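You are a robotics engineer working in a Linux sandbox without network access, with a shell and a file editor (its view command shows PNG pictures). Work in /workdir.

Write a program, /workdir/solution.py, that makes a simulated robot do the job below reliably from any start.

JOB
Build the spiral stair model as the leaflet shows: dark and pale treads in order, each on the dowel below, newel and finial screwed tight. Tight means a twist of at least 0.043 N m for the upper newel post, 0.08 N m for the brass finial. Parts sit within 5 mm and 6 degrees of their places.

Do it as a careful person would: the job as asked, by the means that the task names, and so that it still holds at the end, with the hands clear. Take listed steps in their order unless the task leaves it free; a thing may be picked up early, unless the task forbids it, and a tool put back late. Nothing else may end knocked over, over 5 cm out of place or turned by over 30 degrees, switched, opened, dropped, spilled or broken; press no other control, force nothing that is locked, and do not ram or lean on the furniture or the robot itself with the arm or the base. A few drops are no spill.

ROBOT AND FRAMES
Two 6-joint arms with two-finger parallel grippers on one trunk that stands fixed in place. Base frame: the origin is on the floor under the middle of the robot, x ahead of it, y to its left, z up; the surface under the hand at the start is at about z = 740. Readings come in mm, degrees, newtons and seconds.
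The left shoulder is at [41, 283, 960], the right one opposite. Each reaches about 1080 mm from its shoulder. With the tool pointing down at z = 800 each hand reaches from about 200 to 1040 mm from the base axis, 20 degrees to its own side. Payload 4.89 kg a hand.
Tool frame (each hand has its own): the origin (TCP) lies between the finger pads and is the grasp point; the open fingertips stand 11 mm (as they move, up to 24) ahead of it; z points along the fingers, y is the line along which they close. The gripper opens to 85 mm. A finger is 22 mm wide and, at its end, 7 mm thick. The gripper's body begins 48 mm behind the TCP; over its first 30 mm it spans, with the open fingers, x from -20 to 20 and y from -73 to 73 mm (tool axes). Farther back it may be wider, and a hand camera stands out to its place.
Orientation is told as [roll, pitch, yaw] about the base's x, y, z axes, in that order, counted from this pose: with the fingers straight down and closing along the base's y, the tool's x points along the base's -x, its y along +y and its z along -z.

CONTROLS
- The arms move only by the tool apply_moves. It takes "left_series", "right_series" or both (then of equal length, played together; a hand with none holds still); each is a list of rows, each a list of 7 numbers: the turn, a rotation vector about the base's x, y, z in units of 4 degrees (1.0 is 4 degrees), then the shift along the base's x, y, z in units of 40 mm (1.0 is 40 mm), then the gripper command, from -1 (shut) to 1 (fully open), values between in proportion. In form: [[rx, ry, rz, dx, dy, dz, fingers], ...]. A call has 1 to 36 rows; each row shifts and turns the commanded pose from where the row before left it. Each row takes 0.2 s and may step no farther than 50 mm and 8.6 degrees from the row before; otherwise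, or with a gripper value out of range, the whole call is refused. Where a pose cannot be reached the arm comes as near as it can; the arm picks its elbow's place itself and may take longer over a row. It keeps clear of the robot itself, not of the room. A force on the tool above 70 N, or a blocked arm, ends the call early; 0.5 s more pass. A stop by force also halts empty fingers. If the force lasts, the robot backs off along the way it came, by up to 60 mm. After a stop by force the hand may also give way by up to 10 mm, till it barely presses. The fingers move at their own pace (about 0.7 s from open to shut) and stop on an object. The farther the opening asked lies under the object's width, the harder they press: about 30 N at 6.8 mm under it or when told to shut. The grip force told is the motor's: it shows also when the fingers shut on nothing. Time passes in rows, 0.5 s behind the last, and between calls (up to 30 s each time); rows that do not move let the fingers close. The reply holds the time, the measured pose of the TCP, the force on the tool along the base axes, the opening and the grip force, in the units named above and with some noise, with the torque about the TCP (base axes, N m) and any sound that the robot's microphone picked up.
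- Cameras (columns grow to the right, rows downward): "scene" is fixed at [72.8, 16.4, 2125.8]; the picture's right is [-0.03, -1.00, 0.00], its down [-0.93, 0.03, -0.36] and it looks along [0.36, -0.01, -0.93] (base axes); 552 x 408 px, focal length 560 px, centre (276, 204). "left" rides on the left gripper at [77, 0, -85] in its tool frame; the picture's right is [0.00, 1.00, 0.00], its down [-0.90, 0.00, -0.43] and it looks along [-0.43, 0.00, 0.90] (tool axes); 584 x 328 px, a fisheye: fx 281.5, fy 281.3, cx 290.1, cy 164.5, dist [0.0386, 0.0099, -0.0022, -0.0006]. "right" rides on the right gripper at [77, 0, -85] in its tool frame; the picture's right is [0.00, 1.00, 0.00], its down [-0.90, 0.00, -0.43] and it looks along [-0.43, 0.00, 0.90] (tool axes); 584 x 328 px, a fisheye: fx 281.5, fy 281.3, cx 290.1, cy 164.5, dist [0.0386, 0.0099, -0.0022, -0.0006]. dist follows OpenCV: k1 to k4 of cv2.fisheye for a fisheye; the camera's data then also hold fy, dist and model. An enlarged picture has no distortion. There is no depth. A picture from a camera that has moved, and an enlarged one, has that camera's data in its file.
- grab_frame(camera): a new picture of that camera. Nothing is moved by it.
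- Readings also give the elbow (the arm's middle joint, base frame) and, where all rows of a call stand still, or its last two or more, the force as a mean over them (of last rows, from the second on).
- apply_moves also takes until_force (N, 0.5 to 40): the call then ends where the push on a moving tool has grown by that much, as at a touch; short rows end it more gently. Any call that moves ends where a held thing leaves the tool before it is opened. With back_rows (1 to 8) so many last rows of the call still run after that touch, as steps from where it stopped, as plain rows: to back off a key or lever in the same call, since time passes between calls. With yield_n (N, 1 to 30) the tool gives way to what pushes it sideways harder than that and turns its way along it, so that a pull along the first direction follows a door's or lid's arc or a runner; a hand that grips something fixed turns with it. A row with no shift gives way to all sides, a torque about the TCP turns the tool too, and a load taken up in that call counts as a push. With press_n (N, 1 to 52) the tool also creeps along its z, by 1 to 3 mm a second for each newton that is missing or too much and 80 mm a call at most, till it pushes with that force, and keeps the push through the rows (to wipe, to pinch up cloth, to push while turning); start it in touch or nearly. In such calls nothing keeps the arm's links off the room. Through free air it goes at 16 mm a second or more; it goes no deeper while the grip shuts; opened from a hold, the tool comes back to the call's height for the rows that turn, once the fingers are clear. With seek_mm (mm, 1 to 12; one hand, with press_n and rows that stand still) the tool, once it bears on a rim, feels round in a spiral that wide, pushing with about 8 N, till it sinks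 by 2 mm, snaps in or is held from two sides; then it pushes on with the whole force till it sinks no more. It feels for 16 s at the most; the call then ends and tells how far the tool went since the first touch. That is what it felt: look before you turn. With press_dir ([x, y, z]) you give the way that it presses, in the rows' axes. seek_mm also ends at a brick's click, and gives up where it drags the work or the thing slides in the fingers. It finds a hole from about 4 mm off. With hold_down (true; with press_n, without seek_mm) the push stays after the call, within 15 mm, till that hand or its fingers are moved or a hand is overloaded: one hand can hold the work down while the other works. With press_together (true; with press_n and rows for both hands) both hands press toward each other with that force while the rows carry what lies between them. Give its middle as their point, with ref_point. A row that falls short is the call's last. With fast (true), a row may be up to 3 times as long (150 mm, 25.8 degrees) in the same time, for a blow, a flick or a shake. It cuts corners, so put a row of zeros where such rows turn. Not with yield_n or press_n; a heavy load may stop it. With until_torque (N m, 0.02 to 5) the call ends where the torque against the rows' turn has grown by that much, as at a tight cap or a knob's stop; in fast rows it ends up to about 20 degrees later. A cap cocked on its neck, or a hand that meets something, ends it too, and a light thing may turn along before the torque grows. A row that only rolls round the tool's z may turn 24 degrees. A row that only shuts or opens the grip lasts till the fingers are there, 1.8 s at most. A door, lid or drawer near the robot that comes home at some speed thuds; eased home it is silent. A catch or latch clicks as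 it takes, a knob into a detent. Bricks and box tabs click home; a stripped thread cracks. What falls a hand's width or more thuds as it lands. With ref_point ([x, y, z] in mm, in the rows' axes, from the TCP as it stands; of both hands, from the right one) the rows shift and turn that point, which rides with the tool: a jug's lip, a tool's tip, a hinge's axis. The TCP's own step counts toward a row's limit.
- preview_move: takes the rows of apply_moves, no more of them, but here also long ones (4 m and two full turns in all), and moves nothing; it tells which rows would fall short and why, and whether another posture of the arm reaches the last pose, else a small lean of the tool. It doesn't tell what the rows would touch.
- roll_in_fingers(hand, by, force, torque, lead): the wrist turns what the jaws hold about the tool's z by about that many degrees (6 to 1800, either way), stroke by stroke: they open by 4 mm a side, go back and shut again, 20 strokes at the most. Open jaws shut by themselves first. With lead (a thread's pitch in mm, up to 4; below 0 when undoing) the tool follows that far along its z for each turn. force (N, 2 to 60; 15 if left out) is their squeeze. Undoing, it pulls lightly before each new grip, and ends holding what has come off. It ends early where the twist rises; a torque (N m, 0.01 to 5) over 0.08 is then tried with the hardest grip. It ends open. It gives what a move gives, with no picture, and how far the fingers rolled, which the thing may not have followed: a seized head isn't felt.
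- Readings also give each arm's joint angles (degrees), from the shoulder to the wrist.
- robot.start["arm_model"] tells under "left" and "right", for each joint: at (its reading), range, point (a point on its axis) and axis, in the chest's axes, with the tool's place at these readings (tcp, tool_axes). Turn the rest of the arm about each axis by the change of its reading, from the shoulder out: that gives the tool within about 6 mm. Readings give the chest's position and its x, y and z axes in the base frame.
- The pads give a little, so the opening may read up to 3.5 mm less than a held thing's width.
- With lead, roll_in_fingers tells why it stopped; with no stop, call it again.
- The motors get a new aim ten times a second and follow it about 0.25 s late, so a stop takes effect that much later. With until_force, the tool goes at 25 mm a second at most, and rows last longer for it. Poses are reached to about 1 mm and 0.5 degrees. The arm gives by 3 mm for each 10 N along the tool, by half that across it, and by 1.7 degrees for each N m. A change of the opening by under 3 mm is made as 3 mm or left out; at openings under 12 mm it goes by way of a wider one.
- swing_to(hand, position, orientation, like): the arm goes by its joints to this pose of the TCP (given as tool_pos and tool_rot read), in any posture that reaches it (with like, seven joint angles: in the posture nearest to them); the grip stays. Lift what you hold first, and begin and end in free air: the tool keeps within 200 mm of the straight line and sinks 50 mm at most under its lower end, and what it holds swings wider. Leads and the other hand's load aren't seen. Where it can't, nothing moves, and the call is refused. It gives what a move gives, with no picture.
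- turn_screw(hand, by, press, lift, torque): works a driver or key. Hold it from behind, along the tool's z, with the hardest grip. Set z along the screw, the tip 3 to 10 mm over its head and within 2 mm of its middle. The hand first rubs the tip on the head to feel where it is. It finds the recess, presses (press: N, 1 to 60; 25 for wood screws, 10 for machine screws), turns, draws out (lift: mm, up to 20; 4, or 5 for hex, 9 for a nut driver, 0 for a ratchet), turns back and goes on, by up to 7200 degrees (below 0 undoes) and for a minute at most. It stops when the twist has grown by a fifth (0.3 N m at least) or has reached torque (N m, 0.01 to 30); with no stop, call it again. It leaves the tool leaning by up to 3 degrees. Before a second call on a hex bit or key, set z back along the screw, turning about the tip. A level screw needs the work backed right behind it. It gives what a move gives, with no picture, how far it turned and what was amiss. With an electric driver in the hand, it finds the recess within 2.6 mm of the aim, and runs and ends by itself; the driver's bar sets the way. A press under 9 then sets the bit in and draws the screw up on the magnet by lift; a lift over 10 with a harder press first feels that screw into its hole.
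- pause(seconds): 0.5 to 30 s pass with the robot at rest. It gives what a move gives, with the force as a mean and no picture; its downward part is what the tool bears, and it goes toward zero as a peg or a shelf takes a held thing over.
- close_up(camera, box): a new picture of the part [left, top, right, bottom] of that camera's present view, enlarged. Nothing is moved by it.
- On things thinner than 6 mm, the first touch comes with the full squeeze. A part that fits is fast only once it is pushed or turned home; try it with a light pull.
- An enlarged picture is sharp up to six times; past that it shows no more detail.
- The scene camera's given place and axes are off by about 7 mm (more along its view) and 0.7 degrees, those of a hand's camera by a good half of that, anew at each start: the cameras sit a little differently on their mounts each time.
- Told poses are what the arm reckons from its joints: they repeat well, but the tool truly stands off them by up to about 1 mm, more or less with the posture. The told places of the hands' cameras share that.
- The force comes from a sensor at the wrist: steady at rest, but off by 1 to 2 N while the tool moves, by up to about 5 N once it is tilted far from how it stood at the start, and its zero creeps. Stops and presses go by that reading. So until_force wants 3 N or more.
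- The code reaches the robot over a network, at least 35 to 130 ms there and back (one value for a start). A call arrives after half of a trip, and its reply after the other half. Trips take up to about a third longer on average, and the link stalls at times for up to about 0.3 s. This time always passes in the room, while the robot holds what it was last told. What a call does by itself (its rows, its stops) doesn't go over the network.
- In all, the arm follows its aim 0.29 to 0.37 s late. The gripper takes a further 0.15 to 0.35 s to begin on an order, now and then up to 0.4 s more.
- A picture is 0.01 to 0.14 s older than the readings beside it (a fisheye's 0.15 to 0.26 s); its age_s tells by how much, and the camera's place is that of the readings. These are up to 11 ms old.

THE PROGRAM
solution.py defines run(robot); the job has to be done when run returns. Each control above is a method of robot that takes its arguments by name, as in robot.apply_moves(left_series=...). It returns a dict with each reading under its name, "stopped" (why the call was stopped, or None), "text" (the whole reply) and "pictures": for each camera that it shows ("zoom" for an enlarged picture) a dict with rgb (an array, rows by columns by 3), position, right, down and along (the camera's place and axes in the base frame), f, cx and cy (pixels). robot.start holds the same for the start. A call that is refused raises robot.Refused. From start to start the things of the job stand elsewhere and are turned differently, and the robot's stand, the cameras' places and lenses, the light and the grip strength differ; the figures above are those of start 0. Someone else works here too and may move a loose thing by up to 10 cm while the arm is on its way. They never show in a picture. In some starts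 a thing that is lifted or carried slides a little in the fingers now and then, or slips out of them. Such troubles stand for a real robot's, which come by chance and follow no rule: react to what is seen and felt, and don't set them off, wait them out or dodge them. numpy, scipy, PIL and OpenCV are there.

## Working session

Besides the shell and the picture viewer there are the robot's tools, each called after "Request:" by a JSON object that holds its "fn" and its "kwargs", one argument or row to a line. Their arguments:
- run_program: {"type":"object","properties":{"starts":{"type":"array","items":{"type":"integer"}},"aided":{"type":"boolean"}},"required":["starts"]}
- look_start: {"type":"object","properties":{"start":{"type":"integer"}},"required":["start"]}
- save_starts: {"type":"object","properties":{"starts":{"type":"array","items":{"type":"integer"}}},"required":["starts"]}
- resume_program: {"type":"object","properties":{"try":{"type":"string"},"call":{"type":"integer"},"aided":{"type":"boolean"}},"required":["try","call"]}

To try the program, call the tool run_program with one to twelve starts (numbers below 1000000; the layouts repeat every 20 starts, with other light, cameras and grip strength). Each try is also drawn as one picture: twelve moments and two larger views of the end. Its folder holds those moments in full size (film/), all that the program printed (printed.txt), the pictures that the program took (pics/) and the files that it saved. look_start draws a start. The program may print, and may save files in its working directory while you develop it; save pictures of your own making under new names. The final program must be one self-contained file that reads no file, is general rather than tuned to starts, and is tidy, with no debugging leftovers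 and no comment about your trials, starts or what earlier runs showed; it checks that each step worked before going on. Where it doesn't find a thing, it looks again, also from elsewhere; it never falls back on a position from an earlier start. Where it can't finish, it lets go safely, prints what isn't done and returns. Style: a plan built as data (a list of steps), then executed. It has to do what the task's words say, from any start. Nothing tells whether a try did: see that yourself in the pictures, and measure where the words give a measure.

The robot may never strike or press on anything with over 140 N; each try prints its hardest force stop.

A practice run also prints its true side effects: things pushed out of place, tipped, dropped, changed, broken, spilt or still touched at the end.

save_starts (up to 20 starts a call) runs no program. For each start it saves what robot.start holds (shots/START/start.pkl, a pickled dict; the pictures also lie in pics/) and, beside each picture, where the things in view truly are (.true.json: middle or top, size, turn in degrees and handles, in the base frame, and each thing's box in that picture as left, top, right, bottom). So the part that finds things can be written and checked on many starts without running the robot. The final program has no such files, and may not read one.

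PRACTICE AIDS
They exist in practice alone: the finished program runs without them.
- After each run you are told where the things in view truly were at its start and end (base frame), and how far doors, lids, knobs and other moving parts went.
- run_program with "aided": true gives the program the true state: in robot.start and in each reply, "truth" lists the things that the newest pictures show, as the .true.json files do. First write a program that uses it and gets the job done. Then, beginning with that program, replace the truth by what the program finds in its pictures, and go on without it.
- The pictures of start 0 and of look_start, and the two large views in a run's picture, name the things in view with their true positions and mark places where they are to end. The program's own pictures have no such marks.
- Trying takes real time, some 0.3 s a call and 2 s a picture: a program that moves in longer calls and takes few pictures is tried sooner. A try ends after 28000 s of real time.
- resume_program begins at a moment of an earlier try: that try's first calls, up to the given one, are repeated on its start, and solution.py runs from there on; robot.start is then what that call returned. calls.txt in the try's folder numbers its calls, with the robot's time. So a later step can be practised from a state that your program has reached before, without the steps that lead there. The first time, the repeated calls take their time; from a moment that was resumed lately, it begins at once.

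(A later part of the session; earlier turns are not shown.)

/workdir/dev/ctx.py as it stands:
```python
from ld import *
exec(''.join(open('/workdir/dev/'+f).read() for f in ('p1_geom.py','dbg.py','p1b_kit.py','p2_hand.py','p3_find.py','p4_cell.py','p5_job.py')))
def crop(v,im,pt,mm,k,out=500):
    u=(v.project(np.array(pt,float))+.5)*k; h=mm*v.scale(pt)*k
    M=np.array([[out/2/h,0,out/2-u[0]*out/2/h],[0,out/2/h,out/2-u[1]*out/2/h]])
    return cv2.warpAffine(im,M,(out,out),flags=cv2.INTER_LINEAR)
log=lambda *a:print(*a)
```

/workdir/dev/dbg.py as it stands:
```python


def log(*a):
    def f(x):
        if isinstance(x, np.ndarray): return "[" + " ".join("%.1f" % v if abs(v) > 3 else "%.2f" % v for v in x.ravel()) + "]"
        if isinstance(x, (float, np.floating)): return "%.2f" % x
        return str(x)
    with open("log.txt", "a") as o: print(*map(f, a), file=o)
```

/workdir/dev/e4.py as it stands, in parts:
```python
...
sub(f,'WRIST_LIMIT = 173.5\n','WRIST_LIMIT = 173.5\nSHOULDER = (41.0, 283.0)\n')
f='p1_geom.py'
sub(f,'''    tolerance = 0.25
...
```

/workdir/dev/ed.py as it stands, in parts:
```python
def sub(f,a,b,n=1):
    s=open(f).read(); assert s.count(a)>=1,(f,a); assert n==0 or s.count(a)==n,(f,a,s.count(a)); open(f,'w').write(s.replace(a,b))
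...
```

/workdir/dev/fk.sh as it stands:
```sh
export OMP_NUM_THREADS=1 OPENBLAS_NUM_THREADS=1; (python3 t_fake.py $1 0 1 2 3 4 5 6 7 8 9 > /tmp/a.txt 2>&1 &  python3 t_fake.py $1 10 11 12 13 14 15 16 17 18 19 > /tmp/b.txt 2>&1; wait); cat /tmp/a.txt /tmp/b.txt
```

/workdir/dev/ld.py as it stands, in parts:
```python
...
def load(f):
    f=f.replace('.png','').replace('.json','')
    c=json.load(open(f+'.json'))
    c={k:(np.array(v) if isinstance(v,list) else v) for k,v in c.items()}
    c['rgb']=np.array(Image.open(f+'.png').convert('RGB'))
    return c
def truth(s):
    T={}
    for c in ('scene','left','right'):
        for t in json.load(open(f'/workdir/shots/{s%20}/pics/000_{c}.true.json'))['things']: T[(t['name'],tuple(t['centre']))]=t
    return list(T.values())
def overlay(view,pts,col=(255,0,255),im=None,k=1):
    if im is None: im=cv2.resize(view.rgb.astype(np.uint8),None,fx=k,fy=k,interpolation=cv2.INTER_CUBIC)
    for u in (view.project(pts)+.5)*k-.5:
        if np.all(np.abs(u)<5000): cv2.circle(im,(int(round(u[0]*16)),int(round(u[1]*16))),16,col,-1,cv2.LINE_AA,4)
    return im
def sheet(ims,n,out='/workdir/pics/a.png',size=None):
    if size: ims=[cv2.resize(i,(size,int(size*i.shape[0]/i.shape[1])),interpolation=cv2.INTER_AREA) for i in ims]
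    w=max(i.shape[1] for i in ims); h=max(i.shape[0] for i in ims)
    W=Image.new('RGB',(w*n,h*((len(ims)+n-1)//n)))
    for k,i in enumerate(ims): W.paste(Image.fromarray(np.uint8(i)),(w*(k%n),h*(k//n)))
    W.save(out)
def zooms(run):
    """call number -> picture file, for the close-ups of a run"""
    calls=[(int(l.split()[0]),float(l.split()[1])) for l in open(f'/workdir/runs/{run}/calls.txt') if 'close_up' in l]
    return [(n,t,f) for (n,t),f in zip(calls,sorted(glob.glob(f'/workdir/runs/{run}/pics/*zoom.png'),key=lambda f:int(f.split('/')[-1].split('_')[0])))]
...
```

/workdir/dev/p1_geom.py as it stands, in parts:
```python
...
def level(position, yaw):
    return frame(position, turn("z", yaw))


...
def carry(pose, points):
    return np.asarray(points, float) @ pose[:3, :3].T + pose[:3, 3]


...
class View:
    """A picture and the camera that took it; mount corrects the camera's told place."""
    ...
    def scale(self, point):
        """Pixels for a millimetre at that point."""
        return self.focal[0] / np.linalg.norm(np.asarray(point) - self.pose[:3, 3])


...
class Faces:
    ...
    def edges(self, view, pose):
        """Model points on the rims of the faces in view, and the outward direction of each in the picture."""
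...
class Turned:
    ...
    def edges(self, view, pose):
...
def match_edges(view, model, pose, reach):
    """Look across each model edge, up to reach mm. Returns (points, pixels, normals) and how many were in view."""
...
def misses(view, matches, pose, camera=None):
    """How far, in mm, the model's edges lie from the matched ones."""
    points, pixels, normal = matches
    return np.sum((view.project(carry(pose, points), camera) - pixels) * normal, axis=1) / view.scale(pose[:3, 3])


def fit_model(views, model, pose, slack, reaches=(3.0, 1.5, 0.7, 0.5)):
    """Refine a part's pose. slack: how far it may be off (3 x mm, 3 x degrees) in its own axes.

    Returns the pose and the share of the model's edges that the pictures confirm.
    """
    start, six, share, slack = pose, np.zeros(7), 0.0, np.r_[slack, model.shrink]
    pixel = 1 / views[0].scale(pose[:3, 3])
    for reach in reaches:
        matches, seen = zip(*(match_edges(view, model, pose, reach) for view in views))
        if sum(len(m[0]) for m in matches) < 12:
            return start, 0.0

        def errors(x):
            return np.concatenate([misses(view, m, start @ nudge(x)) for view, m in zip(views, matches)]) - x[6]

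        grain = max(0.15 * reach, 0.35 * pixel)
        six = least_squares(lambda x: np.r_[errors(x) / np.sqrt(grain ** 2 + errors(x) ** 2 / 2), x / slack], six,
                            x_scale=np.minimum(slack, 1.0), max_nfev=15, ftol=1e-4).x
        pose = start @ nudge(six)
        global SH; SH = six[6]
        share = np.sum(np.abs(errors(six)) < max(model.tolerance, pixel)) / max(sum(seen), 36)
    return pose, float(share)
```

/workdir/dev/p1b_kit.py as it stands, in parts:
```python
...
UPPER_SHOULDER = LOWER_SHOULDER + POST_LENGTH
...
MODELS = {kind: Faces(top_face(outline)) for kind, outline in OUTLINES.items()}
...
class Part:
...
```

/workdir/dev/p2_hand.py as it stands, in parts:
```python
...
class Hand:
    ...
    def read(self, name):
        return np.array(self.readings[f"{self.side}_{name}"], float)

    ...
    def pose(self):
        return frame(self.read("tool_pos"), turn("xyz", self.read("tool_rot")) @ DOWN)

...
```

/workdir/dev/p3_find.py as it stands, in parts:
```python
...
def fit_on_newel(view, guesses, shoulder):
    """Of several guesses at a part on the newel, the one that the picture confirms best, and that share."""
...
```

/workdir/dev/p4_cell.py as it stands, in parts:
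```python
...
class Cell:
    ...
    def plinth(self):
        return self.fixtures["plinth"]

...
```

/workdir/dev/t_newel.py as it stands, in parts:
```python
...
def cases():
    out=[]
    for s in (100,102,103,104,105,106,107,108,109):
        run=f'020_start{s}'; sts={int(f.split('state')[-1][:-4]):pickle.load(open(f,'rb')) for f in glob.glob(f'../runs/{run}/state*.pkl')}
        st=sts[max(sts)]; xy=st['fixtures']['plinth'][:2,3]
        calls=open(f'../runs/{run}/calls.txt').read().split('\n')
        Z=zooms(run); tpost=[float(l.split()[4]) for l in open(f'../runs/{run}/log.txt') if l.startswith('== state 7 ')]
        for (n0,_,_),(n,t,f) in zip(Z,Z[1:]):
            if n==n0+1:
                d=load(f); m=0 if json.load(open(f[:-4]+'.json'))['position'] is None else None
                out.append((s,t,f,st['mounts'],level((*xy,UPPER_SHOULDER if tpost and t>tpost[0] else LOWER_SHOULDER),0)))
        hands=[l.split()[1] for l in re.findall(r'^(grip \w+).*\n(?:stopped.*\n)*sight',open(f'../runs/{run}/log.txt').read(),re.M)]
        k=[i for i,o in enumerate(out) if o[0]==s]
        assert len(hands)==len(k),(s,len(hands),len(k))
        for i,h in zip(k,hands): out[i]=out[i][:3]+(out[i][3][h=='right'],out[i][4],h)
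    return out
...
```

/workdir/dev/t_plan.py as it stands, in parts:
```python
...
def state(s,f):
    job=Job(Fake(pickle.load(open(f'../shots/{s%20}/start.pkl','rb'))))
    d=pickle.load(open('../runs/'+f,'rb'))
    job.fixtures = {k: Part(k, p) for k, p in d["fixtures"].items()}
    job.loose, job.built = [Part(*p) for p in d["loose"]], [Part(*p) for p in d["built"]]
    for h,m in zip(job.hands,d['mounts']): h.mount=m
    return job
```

```bash
cd /workdir/dev; cat ld.py ed.py; for n in 131 128 126; do echo == $n; grep -v "^cal\|^flat\|^roll" ../runs/022_start$n/log.txt | cut -c1-200 | head -70; done
```

```text
import json,pickle,numpy as np,sys,glob,cv2
from PIL import Image
sys.path.insert(0,'/workdir/dev')
def load(f):
    f=f.replace('.png','').replace('.json','')
    c=json.load(open(f+'.json'))
    c={k:(np.array(v) if isinstance(v,list) else v) for k,v in c.items()}
    c['rgb']=np.array(Image.open(f+'.png').convert('RGB'))
    return c
def truth(s):
    T={}
    for c in ('scene','left','right'):
        for t in json.load(open(f'/workdir/shots/{s%20}/pics/000_{c}.true.json'))['things']: T[(t['name'],tuple(t['centre']))]=t
    return list(T.values())
def overlay(view,pts,col=(255,0,255),im=None,k=1):
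    if im is None: im=cv2.resize(view.rgb.astype(np.uint8),None,fx=k,fy=k,interpolation=cv2.INTER_CUBIC)
    for u in (view.project(pts)+.5)*k-.5:
        if np.all(np.abs(u)<5000): cv2.circle(im,(int(round(u[0]*16)),int(round(u[1]*16))),16,col,-1,cv2.LINE_AA,4)
    return im
def sheet(ims,n,out='/workdir/pics/a.png',size=None):
    if size: ims=[cv2.resize(i,(size,int(size*i.shape[0]/i.shape[1])),interpolation=cv2.INTER_AREA) for i in ims]
    w=max(i.shape[1] for i in ims); h=max(i.shape[0] for i in ims)
    W=Image.new('RGB',(w*n,h*((len(ims)+n-1)//n)))
    for k,i in enumerate(ims): W.paste(Image.fromarray(np.uint8(i)),(w*(k%n),h*(k//n)))
    W.save(out)
def zooms(run):
    """call number -> picture file, for the close-ups of a run"""
    calls=[(int(l.split()[0]),float(l.split()[1])) for l in open(f'/workdir/runs/{run}/calls.txt') if 'close_up' in l]
    return [(n,t,f) for (n,t),f in zip(calls,sorted(glob.glob(f'/workdir/runs/{run}/pics/*zoom.png'),key=lambda f:int(f.split('/')[-1].split('_')[0])))]
def before(run,t,k=1):
    return [f for n,tt,f in zooms(run) if tt<=t+0.6][-k]
def sub(f,a,b,n=1):
    s=open(f).read(); assert s.count(a)>=1,(f,a); assert n==0 or s.count(a)==n,(f,a,s.count(a)); open(f,'w').write(s.replace(a,b))
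def between(f,a,b,new):
    s=open(f).read(); i=s.index(a); j=s.index(b,i) if b else len(s); open(f,'w').write(s[:i]+new+s[j:])
== 131
standing post 768.00 -96.00 0.83
stock pa pa pa pa pa pa pa pa da da pa da la po br br
mount left [2.50 2.79 -6.5 0.11 -0.11 0.27] 6 0.11
mount right [-5.1 3.2 0.97 0.13 0.18 -0.27] 6 0.12
standing post 770.00 -98.00 0.84
stock pa pa pa pa pa pa pa pa pa da da da la po br br
plinth by plinth [-0.65 0.07 -0.66] -0.09 0.74
dowel -177.10 [0.28 0.27 0.44 0.27]
brass finial [739.6 -41.2 751.2] [0.73 -0.68 -0.01] 0.92
brass collar [957.3 -239.3 751.4] [0.00 -0.00 1.00] 1.00
post [-1.50 -1.48 -0.17] 0.18 1.00
inspect post [0.39 -0.09 -0.20] 1.03 0.77
grip right (0, 0, 0) 12.00
## dropped lay [455.0 -165.0] t 174.70
standing post 904.00 -272.00 0.45
stock pa pa pa pa pa pa pa pa da pa da da la br br br
plinth by plinth [-1.03 0.08 -0.69] -0.01 0.76
dowel -177.08 [0.29 0.27 0.46 0.27]
brass post [542.5 -135.6 745.9] [0.94 0.33 0.00] 0.66
inspect post [1.37 1.01 -0.13] 0.06 0.94
grip left (-61, 180, -30) 12.00
!! TROUBLE the left hand was stopped on its way t 267.90
stopped left : the force on the tool changed by as much as was asked; the commanded p [498.0 -150.8 768.6] [0.00 -1.40 0.20]
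stopped left : the force on the tool changed by as much as was asked; the commanded p [498.0 -150.8 768.6] [-0.20 -1.50 0.10]
stopped left : the force on the tool changed by as much as was asked; the commanded p [498.0 -150.8 768.6] [0.20 -1.80 0.20]
put down [0.30 0.30 0.00]
standing post 894.00 -216.00 0.45
stock pa pa pa pa pa pa pa pa da pa da da la br br br
plinth by plinth [-0.80 -0.31 -0.80] -0.09 0.71
dowel -177.07 [0.27 0.26 0.41 0.27]
brass post [544.2 -139.1 746.0] [0.94 0.33 0.00] 0.61
inspect post [0.25 0.80 -0.03] 0.38 0.57
grip right (-63, 0, 60) 12.00
stopped right ): the force on the tool changed by as much as was asked; the commanded  [437.2 -220.5 812.5] [1.60 -1.00 2.10]
put down [-0.01 -0.89 -1.50]
post [-1.15 -0.13 -1.25] 0.18 0.99
inspect post [0.68 -0.18 -0.90] 0.12 0.67
grip right (0, 0, 0) 12.00
sight [2.40 0.67 -1.69] [-0.40 0.56 -0.00] 0.99 newel [-1.28 -0.20] 0.67
stopped right ): the force on the tool changed by as much as was asked; the commanded  [608.2 59.3 976.0] [-0.10 0.30 0.40]
stopped right ): the force on the tool changed by as much as was asked; the commanded  [608.2 59.3 976.0] [0.00 0.20 0.40]
stopped right ): the force on the tool changed by as much as was asked; the commanded  [608.2 59.2 976.0] [-0.10 0.10 0.70]
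caught [-0.75 0.92 8.1]
!! TROUBLE the post part does not come tight t 498.60
standing post 736.00 -52.00 0.27
stock pa pa pa pa pa pa pa pa pa da da da la br br br
plinth by plinth [0.58 -0.04 -0.35] -0.04 0.76
dowel -177.08 [0.28 0.26 0.46 0.27]
on newel? [0.00 0.00 0.00] 0.00 0.00
brass post [393.5 45.3 745.9] [-0.71 -0.71 0.00] 1.00
inspect post [-0.13 -0.36 -0.11] 0.38 0.90
grip left (-61, 180, -30) 12.00
!! TROUBLE the left hand was stopped on its way t 628.20
stopped left : the force on the tool changed by as much as was asked; the commanded p [428.0 78.7 768.5] [0.40 -0.30 3.00]
stopped left : the force on the tool changed by as much as was asked; the commanded p [428.0 78.7 768.4] [1.10 -0.30 3.1]
put down [0.40 -1.00 -0.10]
standing post 738.00 -54.00 0.27
stock pa pa pa pa pa pa pa pa pa da da da la br br br
plinth by plinth [-0.22 0.05 -0.40] -0.14 0.79
dowel -177.13 [0.28 0.26 0.42 0.27]
brass post [391.9 46.3 746.0] [-0.70 -0.71 0.00] 1.00
inspect post [-0.10 -0.98 -0.05] 0.08 0.81
grip left (-63, 0, 60) 12.00
stopped left : the force on the tool changed by as much as was asked; the commanded p [438.0 -220.1 814.4] [0.10 -1.10 3.2]
put down [0.91 -0.16 0.72]
post [-0.88 -0.10 -1.21] 0.09 0.99
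inspect post [0.66 0.13 -0.68] 0.09 0.72
grip right (0, 0, 0) 12.00
sight [2.12 0.20 -1.36] [-0.13 0.54 -0.00] 1.00 newel [-1.16 -0.56] 0.66
stopped right ): the force on the tool changed by as much as was asked; the commanded  [611.0 58.6 969.1] [3.3 2.60 -2.50]
== 128
standing post 768.00 -148.00 0.67
stock pa pa pa pa pa pa pa pa da da pa da la po br br
mount left [-0.67 4.4 -1.53 -0.01 0.33 0.51] 6 0.09
mount right [-1.25 0.65 0.94 0.23 -0.50 -0.11] 6 0.09
standing post 770.00 -152.00 0.82
stock pa pa pa pa pa pa pa pa pa da da da la po br br
plinth by plinth [-0.82 -0.24 -1.76] -0.10 0.80
dowel 87.42 [0.27 0.51 0.28 0.29]
brass finial [648.7 -182.5 751.1] [-0.54 0.84 -0.00] 0.96
brass collar [765.7 -272.4 751.4] [0.00 0.00 1.00] 1.00
post [0.45 0.75 -0.04] 0.07 1.00
inspect post [-0.44 -0.00 1.08] 2.32 0.67
grip right (0, 0, 0) 12.00
sight [1.87 -1.58 -1.19] [0.08 0.37 -0.00] 0.97 newel [0.76 0.64] 0.65
stopped right ): the force on the tool changed by as much as was asked; the commanded  [550.9 7.9 976.1] [0.30 -0.10 0.60]
stopped right ): the force on the tool changed by as much as was asked; the commanded  [550.8 8.0 975.7] [0.90 0.50 -0.40]
stopped right ): the force on the tool changed by as much as was asked; the commanded  [552.5 8.1 969.3] [4.9 2.70 -3.2]
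   sink 1.97 [5.8 3.9 -2.46]
stopped right ): the force on the tool changed by as much as was asked; the commanded  [552.6 8.1 969.3] [0.70 1.10 0.30]
caught [1.68 -0.01 1.98]
tight -0.43
placed [0.55 0.59 -1.24] 0.00 0.10 0.99
inspect finial [1.20 0.27 -0.03] 1.71 0.46
grip right (13, 180, -30) 22.80
stopped right ): the force on the tool changed by as much as was asked; the commanded  [551.6 -233.3 763.1] [2.00 0.60 2.10]
put down [-1.11 -1.01 -1.71]
inspect finial [-1.11 -2.16 -0.69] 0.08 0.60
grip right (0, -45, 0) 22.00
sight [0.13 -0.63 0.01] [-0.60 -0.50 -0.00] 0.65 newel [0.16 1.12] 0.63
stopped right ): the force on the tool changed by as much as was asked; the commanded  [552.2 8.0 1020.9] [0.50 0.40 0.00]
stopped right ): the force on the tool changed by as much as was asked; the commanded  [552.3 7.9 1020.9] [0.20 0.10 0.90]
stopped right ): the force on the tool changed by as much as was asked; the commanded  [552.3 7.9 1020.9] [0.20 0.20 0.90]
stopped right ): the force on the tool changed by as much as was asked; the commanded  [552.3 7.9 1020.8] [0.20 0.30 0.30]
caught [-0.06 -0.24 5.5]
tight 0.81
placed [0.23 -0.68 -0.64] 0.00 0.10 0.42
!! TROUBLE the finial part does not sit in its place t 600.50
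stock pa pa pa pa pa pa pa pa pa da da da la br
plinth by plinth [-0.16 0.43 -0.62] -0.01 0.91
on newel? [-0.45 0.36 0.24] 0.07 0.53
brass collar [765.6 -272.4 751.3] [0.00 0.00 1.00] 1.00
!! TROUBLE no finial part is to be had t 663.40
stock pa pa pa pa pa pa pa pa pa da da da la br
plinth by plinth [-0.25 0.57 -2.12] -0.02 0.84
brass collar [765.6 -272.6 751.5] [0.00 0.00 1.00] 1.00
!! TROUBLE no finial part is to be had t 757.00
stock pa pa pa pa pa pa pa pa pa da da da la br
plinth by plinth [-0.12 0.33 -2.20] -0.01 0.81
brass collar [766.0 -272.5 751.7] [0.00 0.00 1.00] 1.00
!! TROUBLE no finial part is to be had t 850.50
== state 1 t 850.50 call 285
== 126
standing post 822.00 -48.00 0.84
stock pa pa pa pa pa pa pa pa pa da da da la po br br
mount left [-1.08 -1.88 0.90 0.03 0.07 -0.48] 6 0.10
mount right [-1.63 -5.9 -1.55 -0.06 -0.05 0.02] 6 0.07
standing post 822.00 -48.00 0.85
stock pa pa pa pa pa pa pa pa pa da da da la po br br
plinth by plinth [-0.06 0.26 -2.05] 0.13 0.68
dowel 176.78 [0.27 0.46 0.28 0.28]
brass collar [716.1 -56.9 751.7] [0.00 0.00 1.00] 1.00
brass finial [822.2 -111.5 751.2] [0.31 -0.95 -0.01] 0.96
post [-1.53 -1.12 -0.11] 0.05 1.00
inspect post [-0.43 -0.24 1.49] 1.74 0.66
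grip right (0, 0, 0) 12.00
sight [0.62 1.21 -0.23] [-0.59 0.31 0.00] 1.00 newel [-0.56 -0.08] 0.63
stopped right ): the force on the tool changed by as much as was asked; the commanded  [650.9 100.7 970.0] [2.50 2.20 0.40]
stopped right ): the force on the tool changed by as much as was asked; the commanded  [651.0 100.8 970.0] [0.40 0.20 1.30]
stopped right ): the force on the tool changed by as much as was asked; the commanded  [651.0 100.8 970.0] [0.30 0.00 0.90]
stopped right ): the force on the tool changed by as much as was asked; the commanded  [651.0 100.8 970.0] [0.60 0.50 1.10]
caught [0.74 0.44 3.3]
tight 0.67
placed [0.73 0.23 -0.35] 0.00 0.06 0.99
inspect finial [0.07 0.12 -0.06] 0.32 0.81
grip right (11, 0, 60) 22.90
stopped right ): the force on the tool changed by as much as was asked; the commanded  [496.1 -220.1 771.4] [0.80 1.30 -0.10]
stopped right ): the force on the tool changed by as much as was asked; the commanded  [496.1 -220.1 771.4] [0.20 1.10 0.10]
stopped right ): the force on the tool changed by as much as was asked; the commanded  [496.0 -220.1 771.4] [0.20 0.70 -0.10]
stopped right ): the force on the tool changed by as much as was asked; the commanded  [496.0 -220.1 771.4] [0.10 1.40 -0.30]
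put down [-0.55 0.17 -0.42]
inspect finial [0.03 0.91 -0.37] 0.07 0.56
grip right (0, 0, 0) 22.50
sight [-0.26 1.26 -0.27] [0.03 -0.85 0.00] 0.76 newel [0.28 0.04] 0.62
stopped right ): the force on the tool changed by as much as was asked; the commanded  [651.0 101.0 1021.8] [0.30 1.00 -1.20]
stopped right ): the force on the tool changed by as much as was asked; the commanded  [651.1 101.1 1021.8] [0.20 0.30 1.40]
stopped right ): the force on the tool changed by as much as was asked; the commanded  [651.1 101.1 1021.8] [0.40 0.40 1.30]
caught [0.01 0.13 6.1]
tight 1.86
placed [0.07 0.09 0.18] -0.00 0.02 0.49
== state 2 t 612.00 call 161
```

```bash
cd /workdir/dev; python3 - <<'E'
from ed import *
sub('p1_geom.py', "        global SH; SH = six[6]\n", "")
E
(sh fk.sh 4 > /tmp/fk4.txt 2>&1 &) ; grep -n "^roll" ../runs/022_start131/log.txt | cut -c1-260 | head -30; grep -n "^roll" ../runs/022_start126/log.txt | cut -c1-260 | head -30
```

```text
44:roll [608.5 59.0 972.7] 120.00 the grip shut on nothing
45:roll [611.8 58.9 972.9] 0.00 the jaws are shut, and hold nothing
46:roll [611.8 58.9 972.9] 0.00 the jaws are shut, and hold nothing
47:roll [610.8 58.6 972.9] 0.00 the jaws are shut, and hold nothing
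48:roll [611.6 58.9 972.9] 0.00 the jaws are shut, and hold nothing
49:roll [611.7 58.9 972.9] 0.00 the jaws are shut, and hold nothing
50:roll [611.7 58.9 972.9] 0.00 the jaws are shut, and hold nothing
51:roll [611.7 58.9 972.9] 0.00 the jaws are shut, and hold nothing
52:roll [611.3 59.9 973.0] 0.00 the jaws are shut, and hold nothing
53:roll [610.5 58.6 972.8] 0.00 the jaws are shut, and hold nothing
83:roll [613.2 58.5 967.8] 360.00 None
84:roll [613.4 58.7 966.9] 360.00 None
85:roll [613.6 58.7 966.2] 360.00 None
86:roll [613.7 58.8 965.4] 360.00 None
87:roll [610.9 59.0 965.5] 0.00 the twist at the wrist rose to the torque asked for
22:roll [651.0 100.9 969.5] 360.00 None
23:roll [650.9 100.9 968.8] 360.00 None
24:roll [650.2 100.9 968.0] 360.00 None
25:roll [650.8 100.9 967.2] 360.00 None
26:roll [650.5 101.0 967.4] 1.00 the twist at the wrist rose to the torque asked for
43:roll [650.9 101.2 1020.6] 360.00 None
44:roll [650.6 100.8 1020.2] 360.00 None
45:roll [650.6 100.9 1019.1] 360.00 None
46:roll [650.2 101.2 1018.8] 360.00 None
47:roll [650.7 100.9 1018.2] 360.00 None
48:roll [650.8 100.7 1017.3] 318.00 the twist at the wrist rose to the torque asked for
49:roll [650.6 100.8 1017.6] 1.00 the twist at the wrist rose to the torque asked for
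```

```bash
cd /workdir/dev; ls ../runs/022_start131; for n in 126 127 128 129 130 131 132 133; do echo == $n; python3 - <<E
from ld import *
print([ (t['name'],t['centre']) for t in truth($n) if 'plinth' in t['name'] or 'newel' in t['name'] or 'base' in t['name']][:3])
E
grep "^sight\|^caught\|^roll\|^tight" ../runs/022_start$n/log.txt | grep -v "jaws are shut" | cut -c1-90; done
```

```text
calls.txt
film
film.png
log.txt
pics
printed.txt
solution.py
state1.pkl
== 126
[('stair model plinth', [651.0, 101.0, 810.0]), ('upper newel post', [820.0, -50.0, 807.0])]
sight [0.62 1.21 -0.23] [-0.59 0.31 0.00] 1.00 newel [-0.56 -0.08] 0.63
caught [0.74 0.44 3.3]
roll [651.0 100.9 969.5] 360.00 None
roll [650.9 100.9 968.8] 360.00 None
roll [650.2 100.9 968.0] 360.00 None
roll [650.8 100.9 967.2] 360.00 None
roll [650.5 101.0 967.4] 1.00 the twist at the wrist rose to the torque asked for
tight 0.67
sight [-0.26 1.26 -0.27] [0.03 -0.85 0.00] 0.76 newel [0.28 0.04] 0.62
caught [0.01 0.13 6.1]
roll [650.9 101.2 1020.6] 360.00 None
roll [650.6 100.8 1020.2] 360.00 None
roll [650.6 100.9 1019.1] 360.00 None
roll [650.2 101.2 1018.8] 360.00 None
roll [650.7 100.9 1018.2] 360.00 None
roll [650.8 100.7 1017.3] 318.00 the twist at the wrist rose to the torque asked for
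roll [650.6 100.8 1017.6] 1.00 the twist at the wrist rose to the torque asked for
tight 1.86
== 127
[('stair model plinth', [750.0, -108.0, 810.0]), ('upper newel post', [870.0, -250.0, 807.0])]
sight [0.80 -0.50 -1.14] [0.05 0.21 -0.00] 1.00 newel [-0.56 0.64] 0.63
caught [1.15 0.12 3.1]
roll [749.9 -107.4 968.8] 360.00 None
roll [749.9 -107.8 967.9] 360.00 None
roll [750.1 -107.6 966.8] 360.00 None
roll [750.0 -108.1 965.9] 320.00 the twist at the wrist rose to the torque asked for
roll [750.9 -107.5 965.9] 1.00 the twist at the wrist rose to the torque asked for
tight -1.20
sight [0.65 -0.51 0.61] [-0.09 -0.27 0.00] 0.70 newel [0.40 0.16] 0.64
caught [0.06 -0.02 6.5]
roll [750.2 -108.5 1020.7] 360.00 None
roll [750.8 -108.2 1019.6] 360.00 None
roll [750.5 -108.0 1018.8] 360.00 None
roll [750.1 -107.3 1018.3] 360.00 None
roll [749.8 -108.3 1018.3] 360.00 None
roll [750.0 -107.7 1017.5] 313.00 the twist at the wrist rose to the torque asked for
roll [750.7 -107.7 1017.9] 7.00 the twist at the wrist rose to the torque asked for
tight 3.05
== 128
[('stair model plinth', [552.0, 9.0, 810.0]), ('upper newel post', [770.0, -150.0, 807.0])]
sight [1.87 -1.58 -1.19] [0.08 0.37 -0.00] 0.97 newel [0.76 0.64] 0.65
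caught [1.68 -0.01 1.98]
roll [552.4 8.5 968.4] 360.00 None
roll [552.8 8.3 967.9] 360.00 None
roll [551.9 8.3 967.5] 360.00 None
roll [552.5 8.4 967.1] 360.00 None
roll [552.7 8.3 966.9] 1.00 the twist at the wrist rose to the torque asked for
tight -0.43
sight [0.13 -0.63 0.01] [-0.60 -0.50 -0.00] 0.65 newel [0.16 1.12] 0.63
caught [-0.06 -0.24 5.5]
roll [552.3 8.0 1019.5] 360.00 None
roll [552.3 8.0 1018.7] 360.00 None
roll [552.5 8.2 1018.0] 360.00 None
roll [552.4 8.5 1017.3] 360.00 None
roll [552.3 8.5 1016.6] 360.00 None
roll [552.9 8.4 1016.2] 309.00 the twist at the wrist rose to the torque asked for
roll [552.9 8.3 1016.1] 1.00 the twist at the wrist rose to the torque asked for
tight 0.81
== 129
[('stair model plinth', [600.0, 9.0, 810.0]), ('upper newel post', [770.0, -150.0, 807.0])]
sight [1.37 -0.35 -0.63] [0.25 0.27 -0.00] 0.97 newel [-0.92 0.04] 0.68
caught [1.31 -0.10 2.69]
roll [599.5 8.7 968.2] 360.00 None
roll [599.7 8.6 967.2] 360.00 None
roll [599.6 8.7 966.4] 360.00 None
roll [598.8 8.4 965.7] 360.00 None
roll [596.9 9.3 965.6] 1.00 the twist at the wrist rose to the torque asked for
tight -0.91
sight [-0.03 0.33 0.36] [-0.02 -0.13 -0.00] 0.72 newel [-0.08 -0.08] 0.69
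caught [0.20 -0.14 5.5]
roll [599.3 8.8 1019.3] 360.00 None
roll [599.7 8.8 1017.9] 360.00 None
roll [600.1 8.8 1016.9] 360.00 None
roll [599.5 8.6 1015.6] 360.00 None
roll [599.9 9.0 1014.8] 360.00 None
roll [599.8 8.5 1013.8] 318.00 the twist at the wrist rose to the torque asked for
roll [598.1 8.8 1013.8] 6.00 the twist at the wrist rose to the torque asked for
tight -0.97
== 130
[('stair model plinth', [582.0, -54.0, 810.0]), ('upper newel post', [770.0, -200.0, 807.0])]
sight [0.40 0.63 -0.52] [-0.26 0.09 0.00] 0.96 newel [0.76 -1.04] 0.72
caught [0.54 0.49 4.1]
roll [582.1 -54.8 970.1] 360.00 None
roll [581.2 -55.0 969.1] 360.00 None
roll [581.7 -54.9 968.4] 360.00 None
roll [582.0 -55.0 967.7] 304.00 the twist at the wrist rose to the torque asked for
roll [582.5 -54.1 967.8] 1.00 the twist at the wrist rose to the torque asked for
tight 0.55
== 131
[('stair model plinth', [614.0, 59.0, 810.0]), ('upper newel post', [770.0, -100.0, 807.0])]
sight [2.40 0.67 -1.69] [-0.40 0.56 -0.00] 0.99 newel [-1.28 -0.20] 0.67
caught [-0.75 0.92 8.1]
roll [608.5 59.0 972.7] 120.00 the grip shut on nothing
sight [2.12 0.20 -1.36] [-0.13 0.54 -0.00] 1.00 newel [-1.16 -0.56] 0.66
caught [1.77 0.06 1.76]
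roll [613.2 58.5 967.8] 360.00 None
roll [613.4 58.7 966.9] 360.00 None
roll [613.6 58.7 966.2] 360.00 None
roll [613.7 58.8 965.4] 360.00 None
roll [610.9 59.0 965.5] 0.00 the twist at the wrist rose to the torque asked for
tight -1.87
== 132
[('stair model plinth', [622.0, -115.0, 810.0]), ('upper newel post', [770.0, -250.0, 807.0])]
sight [1.04 0.67 -2.64] [-0.34 0.23 0.00] 0.97 newel [-0.32 0.64] 0.64
caught [1.64 -0.33 3.6]
roll [622.4 -114.8 972.3] 360.00 None
roll [622.2 -114.8 971.7] 360.00 None
roll [621.7 -114.9 970.8] 360.00 None
roll [622.3 -114.7 970.1] 360.00 None
roll [621.9 -115.1 970.2] 0.00 the twist at the wrist rose to the torque asked for
tight 1.22
== 133
[('stair model plinth', [573.0, -3.0, 810.0]), ('upper newel post', [820.0, -150.0, 807.0])]
sight [3.1 1.23 -1.86] [-0.01 0.84 -0.00] 1.00 newel [-0.08 0.40] 0.66
sight [2.44 1.99 -0.71] [-0.20 0.88 0.00] 1.00 newel [-0.44 0.64] 0.65
caught [1.67 0.37 3.00]
roll [572.7 -3.2 969.5] 360.00 None
roll [572.9 -2.80 969.0] 360.00 None
roll [572.9 -2.80 968.4] 360.00 None
roll [572.4 -2.90 967.2] 360.00 None
roll [572.1 -2.60 967.1] 1.00 the twist at the wrist rose to the torque asked for
tight -0.36
sight [0.21 1.62 0.04] [0.00 -0.08 -0.00] 0.76 newel [0.04 0.88] 0.67
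caught [0.18 0.14 6.0]
roll [572.8 -2.90 1020.4] 360.00 None
roll [572.5 -3.00 1020.0] 360.00 None
roll [572.9 -2.90 1019.2] 360.00 None
roll [572.8 -2.90 1018.3] 360.00 None
roll [572.0 -3.00 1016.8] 360.00 None
roll [573.1 -2.80 1015.2] 319.00 the twist at the wrist rose to the torque asked for
roll [571.9 -2.70 1015.3] 1.00 the twist at the wrist rose to the torque asked for
tight 0.18
```

```bash
cd /workdir/dev; cat t4.py; cat /tmp/fk4.txt; python3 - <<'E'
from ld import *
ims=[]
for n in (126,127,128,129,133):
    z=zooms(f'022_start{n}')
    log=open(f'../runs/022_start{n}/calls.txt').read().splitlines()
    last=max(int(l.split()[0]) for l in log if 'roll_in' in l)
    f=[f for c,t,f in z if c>last][0]
    print(n,f)
    ims.append(load(f)['rgb'])
sheet(ims,3,size=520)
E
```

```text
from t_plan import *
import ctx; G=ctx.__dict__; G['log']=lambda *a:None
import re
def sightings(run):
    Z=zooms(run); out=[(t,f0,f) for (n0,_,f0),(n,t,f) in zip(Z,Z[1:]) if n==n0+1]
    L=open(f'../runs/{run}/log.txt').read()
    info=re.findall(r'^inspect (\w+).*\n(?:dowel.*\n)?grip (\w+) \(0, (-?\d+), 0\).*\n(?:stopped.*\n)*sight (.*)\n(?:(?:stopped|   sink).*\n)*(caught.*)?',L,re.M)
    return list(zip(out,info))
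if __name__=='__main__':
  ims=[]
  for s in range(126,134):
    run=f'022_start{s}'; job=state(s,f'{run}/'+sorted(glob.glob(f'../runs/{run}/state?.pkl'))[-1].split('/')[-1])
    for (t,f0,f),(kind,side,yaw,sight,caught) in sightings(run):
        h=job.hands[side=='right']; v=View(load(f0),h.mount); hp=v.told@inv(h.camera); v=h.without_fingers(v,hp,DIAMETER[kind])
        g=fitting_grips(resting(kind,(0,0),0))[0]; held=Part(kind,hp@inv(g.pose)); res=[]
        for sh in (0.001,0.2):
            Turned.shrink=sh
            seen,share=fit_in_hand(v,held,hp); res.append((carry(inv(held.pose)@seen.pose,[0,0,-DEPTH[kind]])+[0,0,DEPTH[kind]]).round(2).tolist()+[round(share,2),round(float(G['SH']),2)])
        print(s,kind,side,yaw,*res,caught)
        if s in (126,128,131,133): ims.append(overlay(v,carry(seen.pose,MODELS[kind].edges(v,seen.pose)[0])))
  sheet(ims,5,size=480)
126 /workdir/runs/022_start126/pics/197_zoom.png
127 /workdir/runs/022_start127/pics/190_zoom.png
128 /workdir/runs/022_start128/pics/195_zoom.png
129 /workdir/runs/022_start129/pics/196_zoom.png
133 /workdir/runs/022_start133/pics/294_zoom.png
```

View /workdir/pics/a.png

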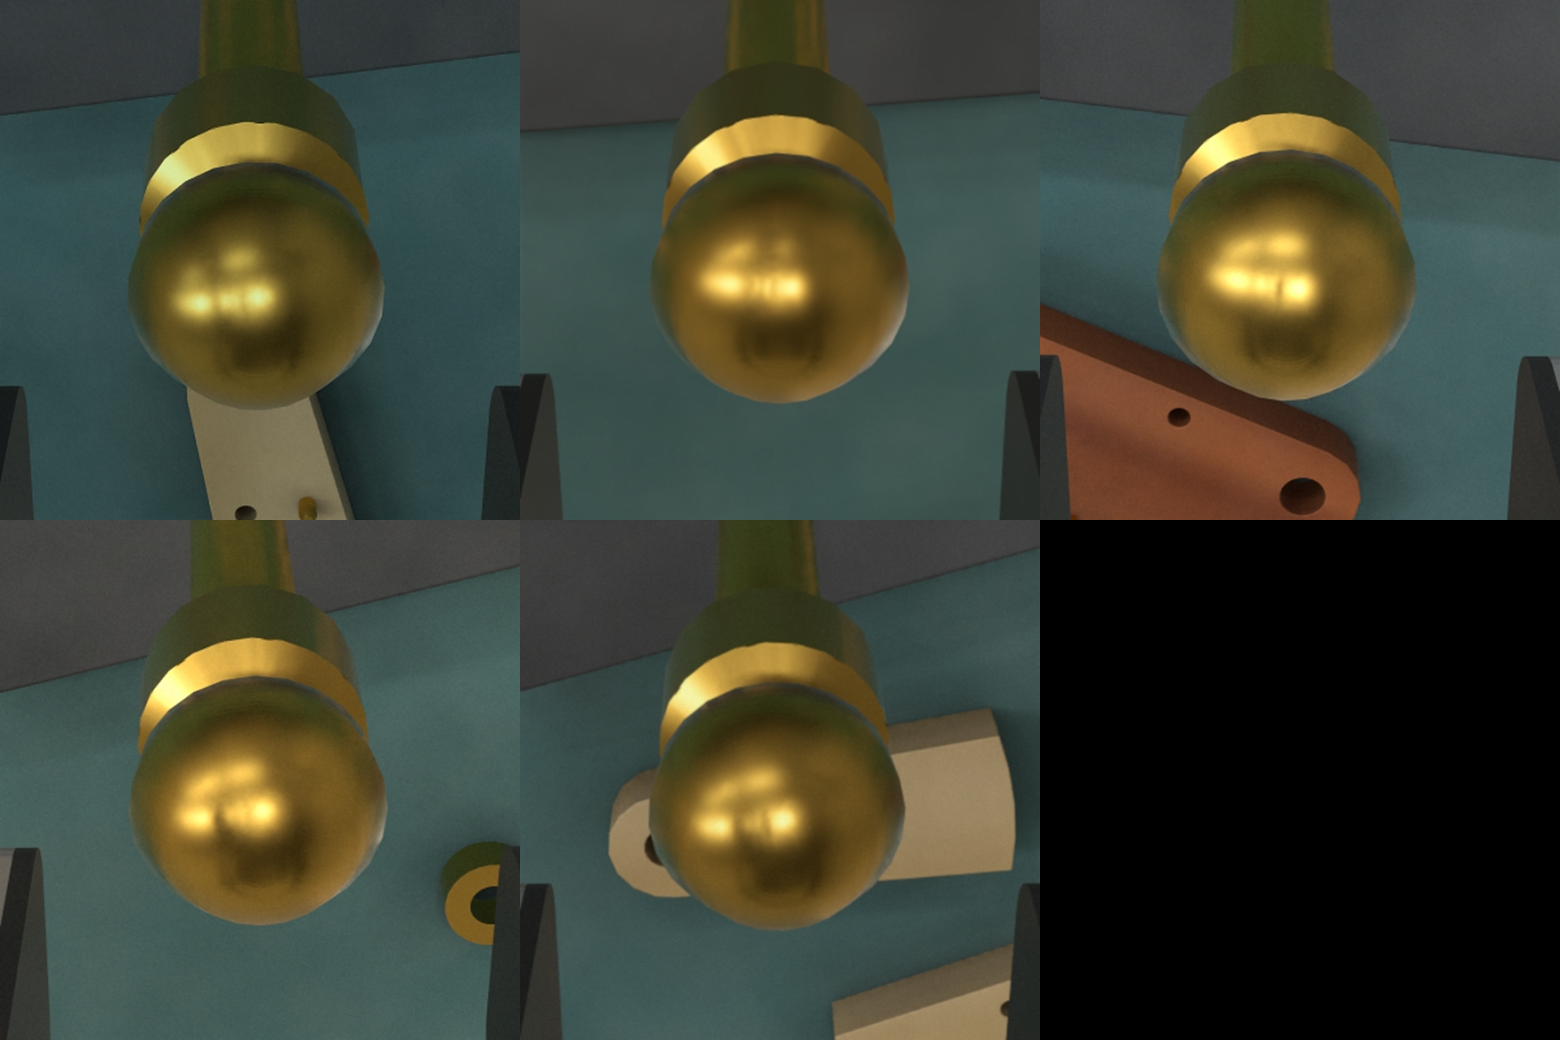

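```bash
cd /workdir/dev; cat t_plan.py | head -30; cat ctx.py; cat > t5.py <<'E'
from t_plan import *
import ctx; G=ctx.__dict__; G['log']=lambda *a:None
ims=[]
for s in (126,127,128,129,133):
    run=f'022_start{s}'; job=state(s,f'{run}/'+sorted(glob.glob(f'../runs/{run}/state?.pkl'))[-1].split('/')[-1])
    log=open(f'../runs/{run}/calls.txt').read().splitlines()
    last=max(int(l.split()[0]) for l in log if 'roll_in' in l)
    f=[f for c,t,f in zooms(run) if c>last][0]
    c=load(f); h=job.hands[1]; v=View(c,h.mount)
    seat=level((*job.plinth.pose[:2,3],UPPER_SHOULDER),0)
    seen,share=fit_on_newel(v,[Part('finial',seat)],UPPER_SHOULDER)
    m,n=match_edges(v,MODELS['finial'],seen.pose,0.5); e=misses(v,m,seen.pose)
    print(s,(seen.pose-seat)[:3,3].round(2),round(share,2),n,len(e),v.scale(seat[:3,3]),v.rgb.shape,np.percentile(e,[10,25,50,75,90]).round(2))
    im=overlay(v,carry(seen.pose,MODELS['finial'].edges(v,seen.pose)[0]),(255,0,0))
    ims.append(overlay(v,carry(seen.pose,m[0]),(255,255,255),im))
sheet(ims,3,size=520)
E
python3 t5.py
```

```text
from ctx import *; import time

class Fake:
    def __init__(s,d): s.start=d
def scene(s):
    job=Job(Fake(pickle.load(open(f'../shots/{s}/start.pkl','rb'))))
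    for t in truth(s):
        k=[k for k in ('dark','pale','landing','collar','plinth','post') if k in t['name']][0]; c=t['centre']
        if k=='plinth': job.fixtures[k]=Part(k,level([c[0],c[1],PLINTH_TOP],t['yaw']-90))
        elif k=='post': job.fixtures['stand']=Part('stand',level([c[0],c[1],762],t['yaw'])); job.loose.append(Part(k,level([c[0],c[1],857.5],0)))
        else: job.loose.append(resting(k,c,t["yaw"]))
    return job
if __name__=='__main__':
  for s in map(int,sys.argv[1:]):
    job=scene(s); out=[]; t0=time.time()
    for action,kind in PLAN[:-1]:
        while 1:
            parts=sorted([p for p in job.loose if p.kind==kind],key=lambda p:np.linalg.norm(p.middle()-job.plinth.pose[:3,3]))
            moves=((p,d,job.first_move(p,d,job.obstacles(p))) for d in range(2) for p in parts)
            p,d,m=next((f for f in moves if f[2]),(None,0,None))
            if m is None: out.append('FAIL'); job.loose.remove(parts[0]); job.built.append(Part(kind,inv(job.plinth.pose)@job.seats(kind)[0])); break
            job.loose.remove(p)
            if d: job.loose.append(Part(kind,m[2])); out.append('relay'+str(m[1].name).replace(' ',''))
            else: job.built.append(Part(kind,inv(job.plinth.pose)@m[2])); out.append(m[0].side[0]+str(m[1].name[2])+('m' if m[1].name[1]==180 and kind in SHADES else '')); break
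    print(s,' '.join(out),round(time.time()-t0))
def state(s,f):
    job=Job(Fake(pickle.load(open(f'../shots/{s%20}/start.pkl','rb'))))
    d=pickle.load(open('../runs/'+f,'rb'))
    job.fixtures = {k: Part(k, p) for k, p in d["fixtures"].items()}
    job.loose, job.built = [Part(*p) for p in d["loose"]], [Part(*p) for p in d["built"]]
from ld import *
exec(''.join(open('/workdir/dev/'+f).read() for f in ('p1_geom.py','dbg.py','p1b_kit.py','p2_hand.py','p3_find.py','p4_cell.py','p5_job.py')))
def crop(v,im,pt,mm,k,out=500):
    u=(v.project(np.array(pt,float))+.5)*k; h=mm*v.scale(pt)*k
    M=np.array([[out/2/h,0,out/2-u[0]*out/2/h],[0,out/2/h,out/2-u[1]*out/2/h]])
    return cv2.warpAffine(im,M,(out,out),flags=cv2.INTER_LINEAR)
log=lambda *a:print(*a)
126 [0.1  0.09 0.14] 0.49 90 44 10.898530140132761 (584, 584, 3) [-0.2  -0.03  0.    0.15  0.32]
127 [ 0.14 -0.27  0.  ] 0.54 90 54 11.029205604579944 (584, 584, 3) [-0.24 -0.1  -0.04  0.02  0.29]
128 [0.58 0.81 0.73] 0.39 87 34 11.070141596262653 (584, 584, 3) [-0.04  0.1   0.14  0.26  0.4 ]
129 [ 0.2  -0.04 -0.3 ] 0.55 88 52 10.95503086770632 (584, 584, 3) [-0.14 -0.02  0.03  0.09  0.32]
133 [ 0.08 -0.15 -0.31] 0.53 90 50 10.85756073066374 (584, 584, 3) [-0.23 -0.11 -0.09  0.11  0.29]
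```

View /workdir/pics/a.png

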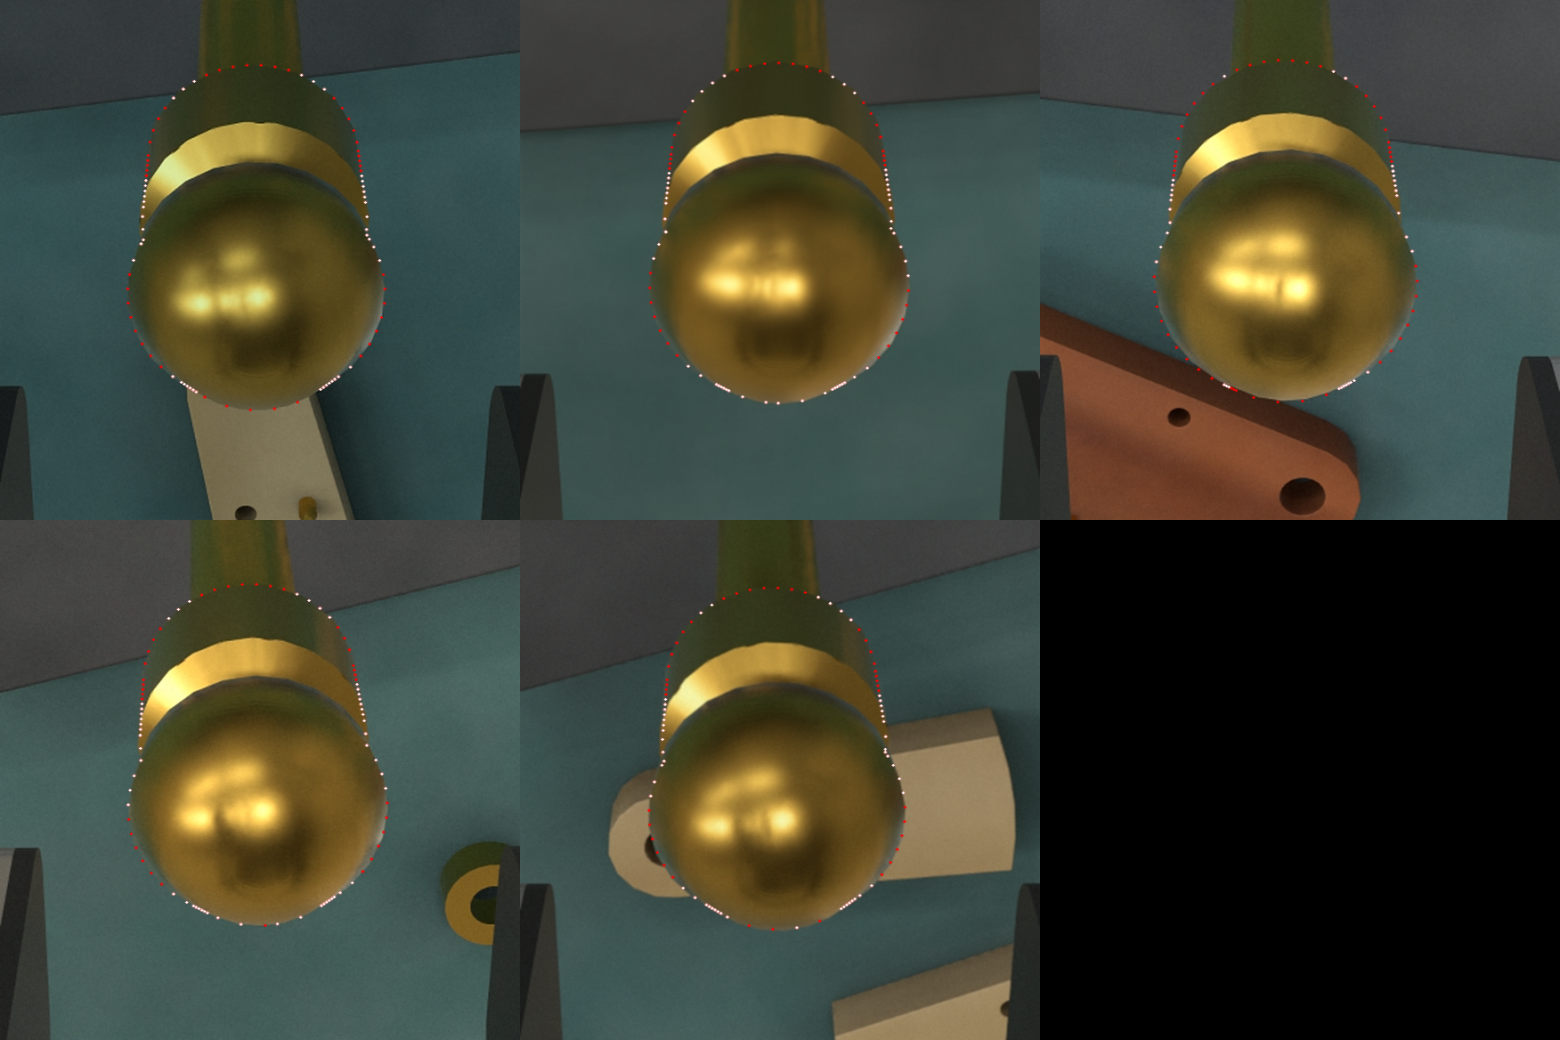

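```bash
cd /workdir/dev; cat /tmp/fk4.txt; ls ../runs | tr '\n' ' '; echo; for r in ../runs/*_start10[0-9] ../runs/*_start11[0-9]; do echo $r $(ls $r/state*.pkl 2>/dev/null| wc -l); done | awk '$2>=13'
```

```text
002_start0 003_start0 003_start1 003_start2 003_start3 004_start0 005_start0 006_start0 007_start0 008_start0 008_start18 008_start2 008_start7 009_start0 010_start0 011_start0 012_start0 013_start0 014_start0 015_start0 016_start0 017_start0 018_start1 018_start2 018_start7 019_start1 019_start2 019_start7 020_start100 020_start101 020_start102 020_start103 020_start104 020_start105 020_start106 020_start107 020_start108 020_start109 021_start110 021_start111 021_start112 021_start113 021_start114 021_start115 021_start116 021_start117 021_start118 021_start119 021_start124 021_start125 022_start126 022_start127 022_start128 022_start129 022_start130 022_start131 022_start132 022_start133 022_start134 022_start135 022_start136 022_start137 
../runs/020_start102 15
../runs/020_start103 16
```

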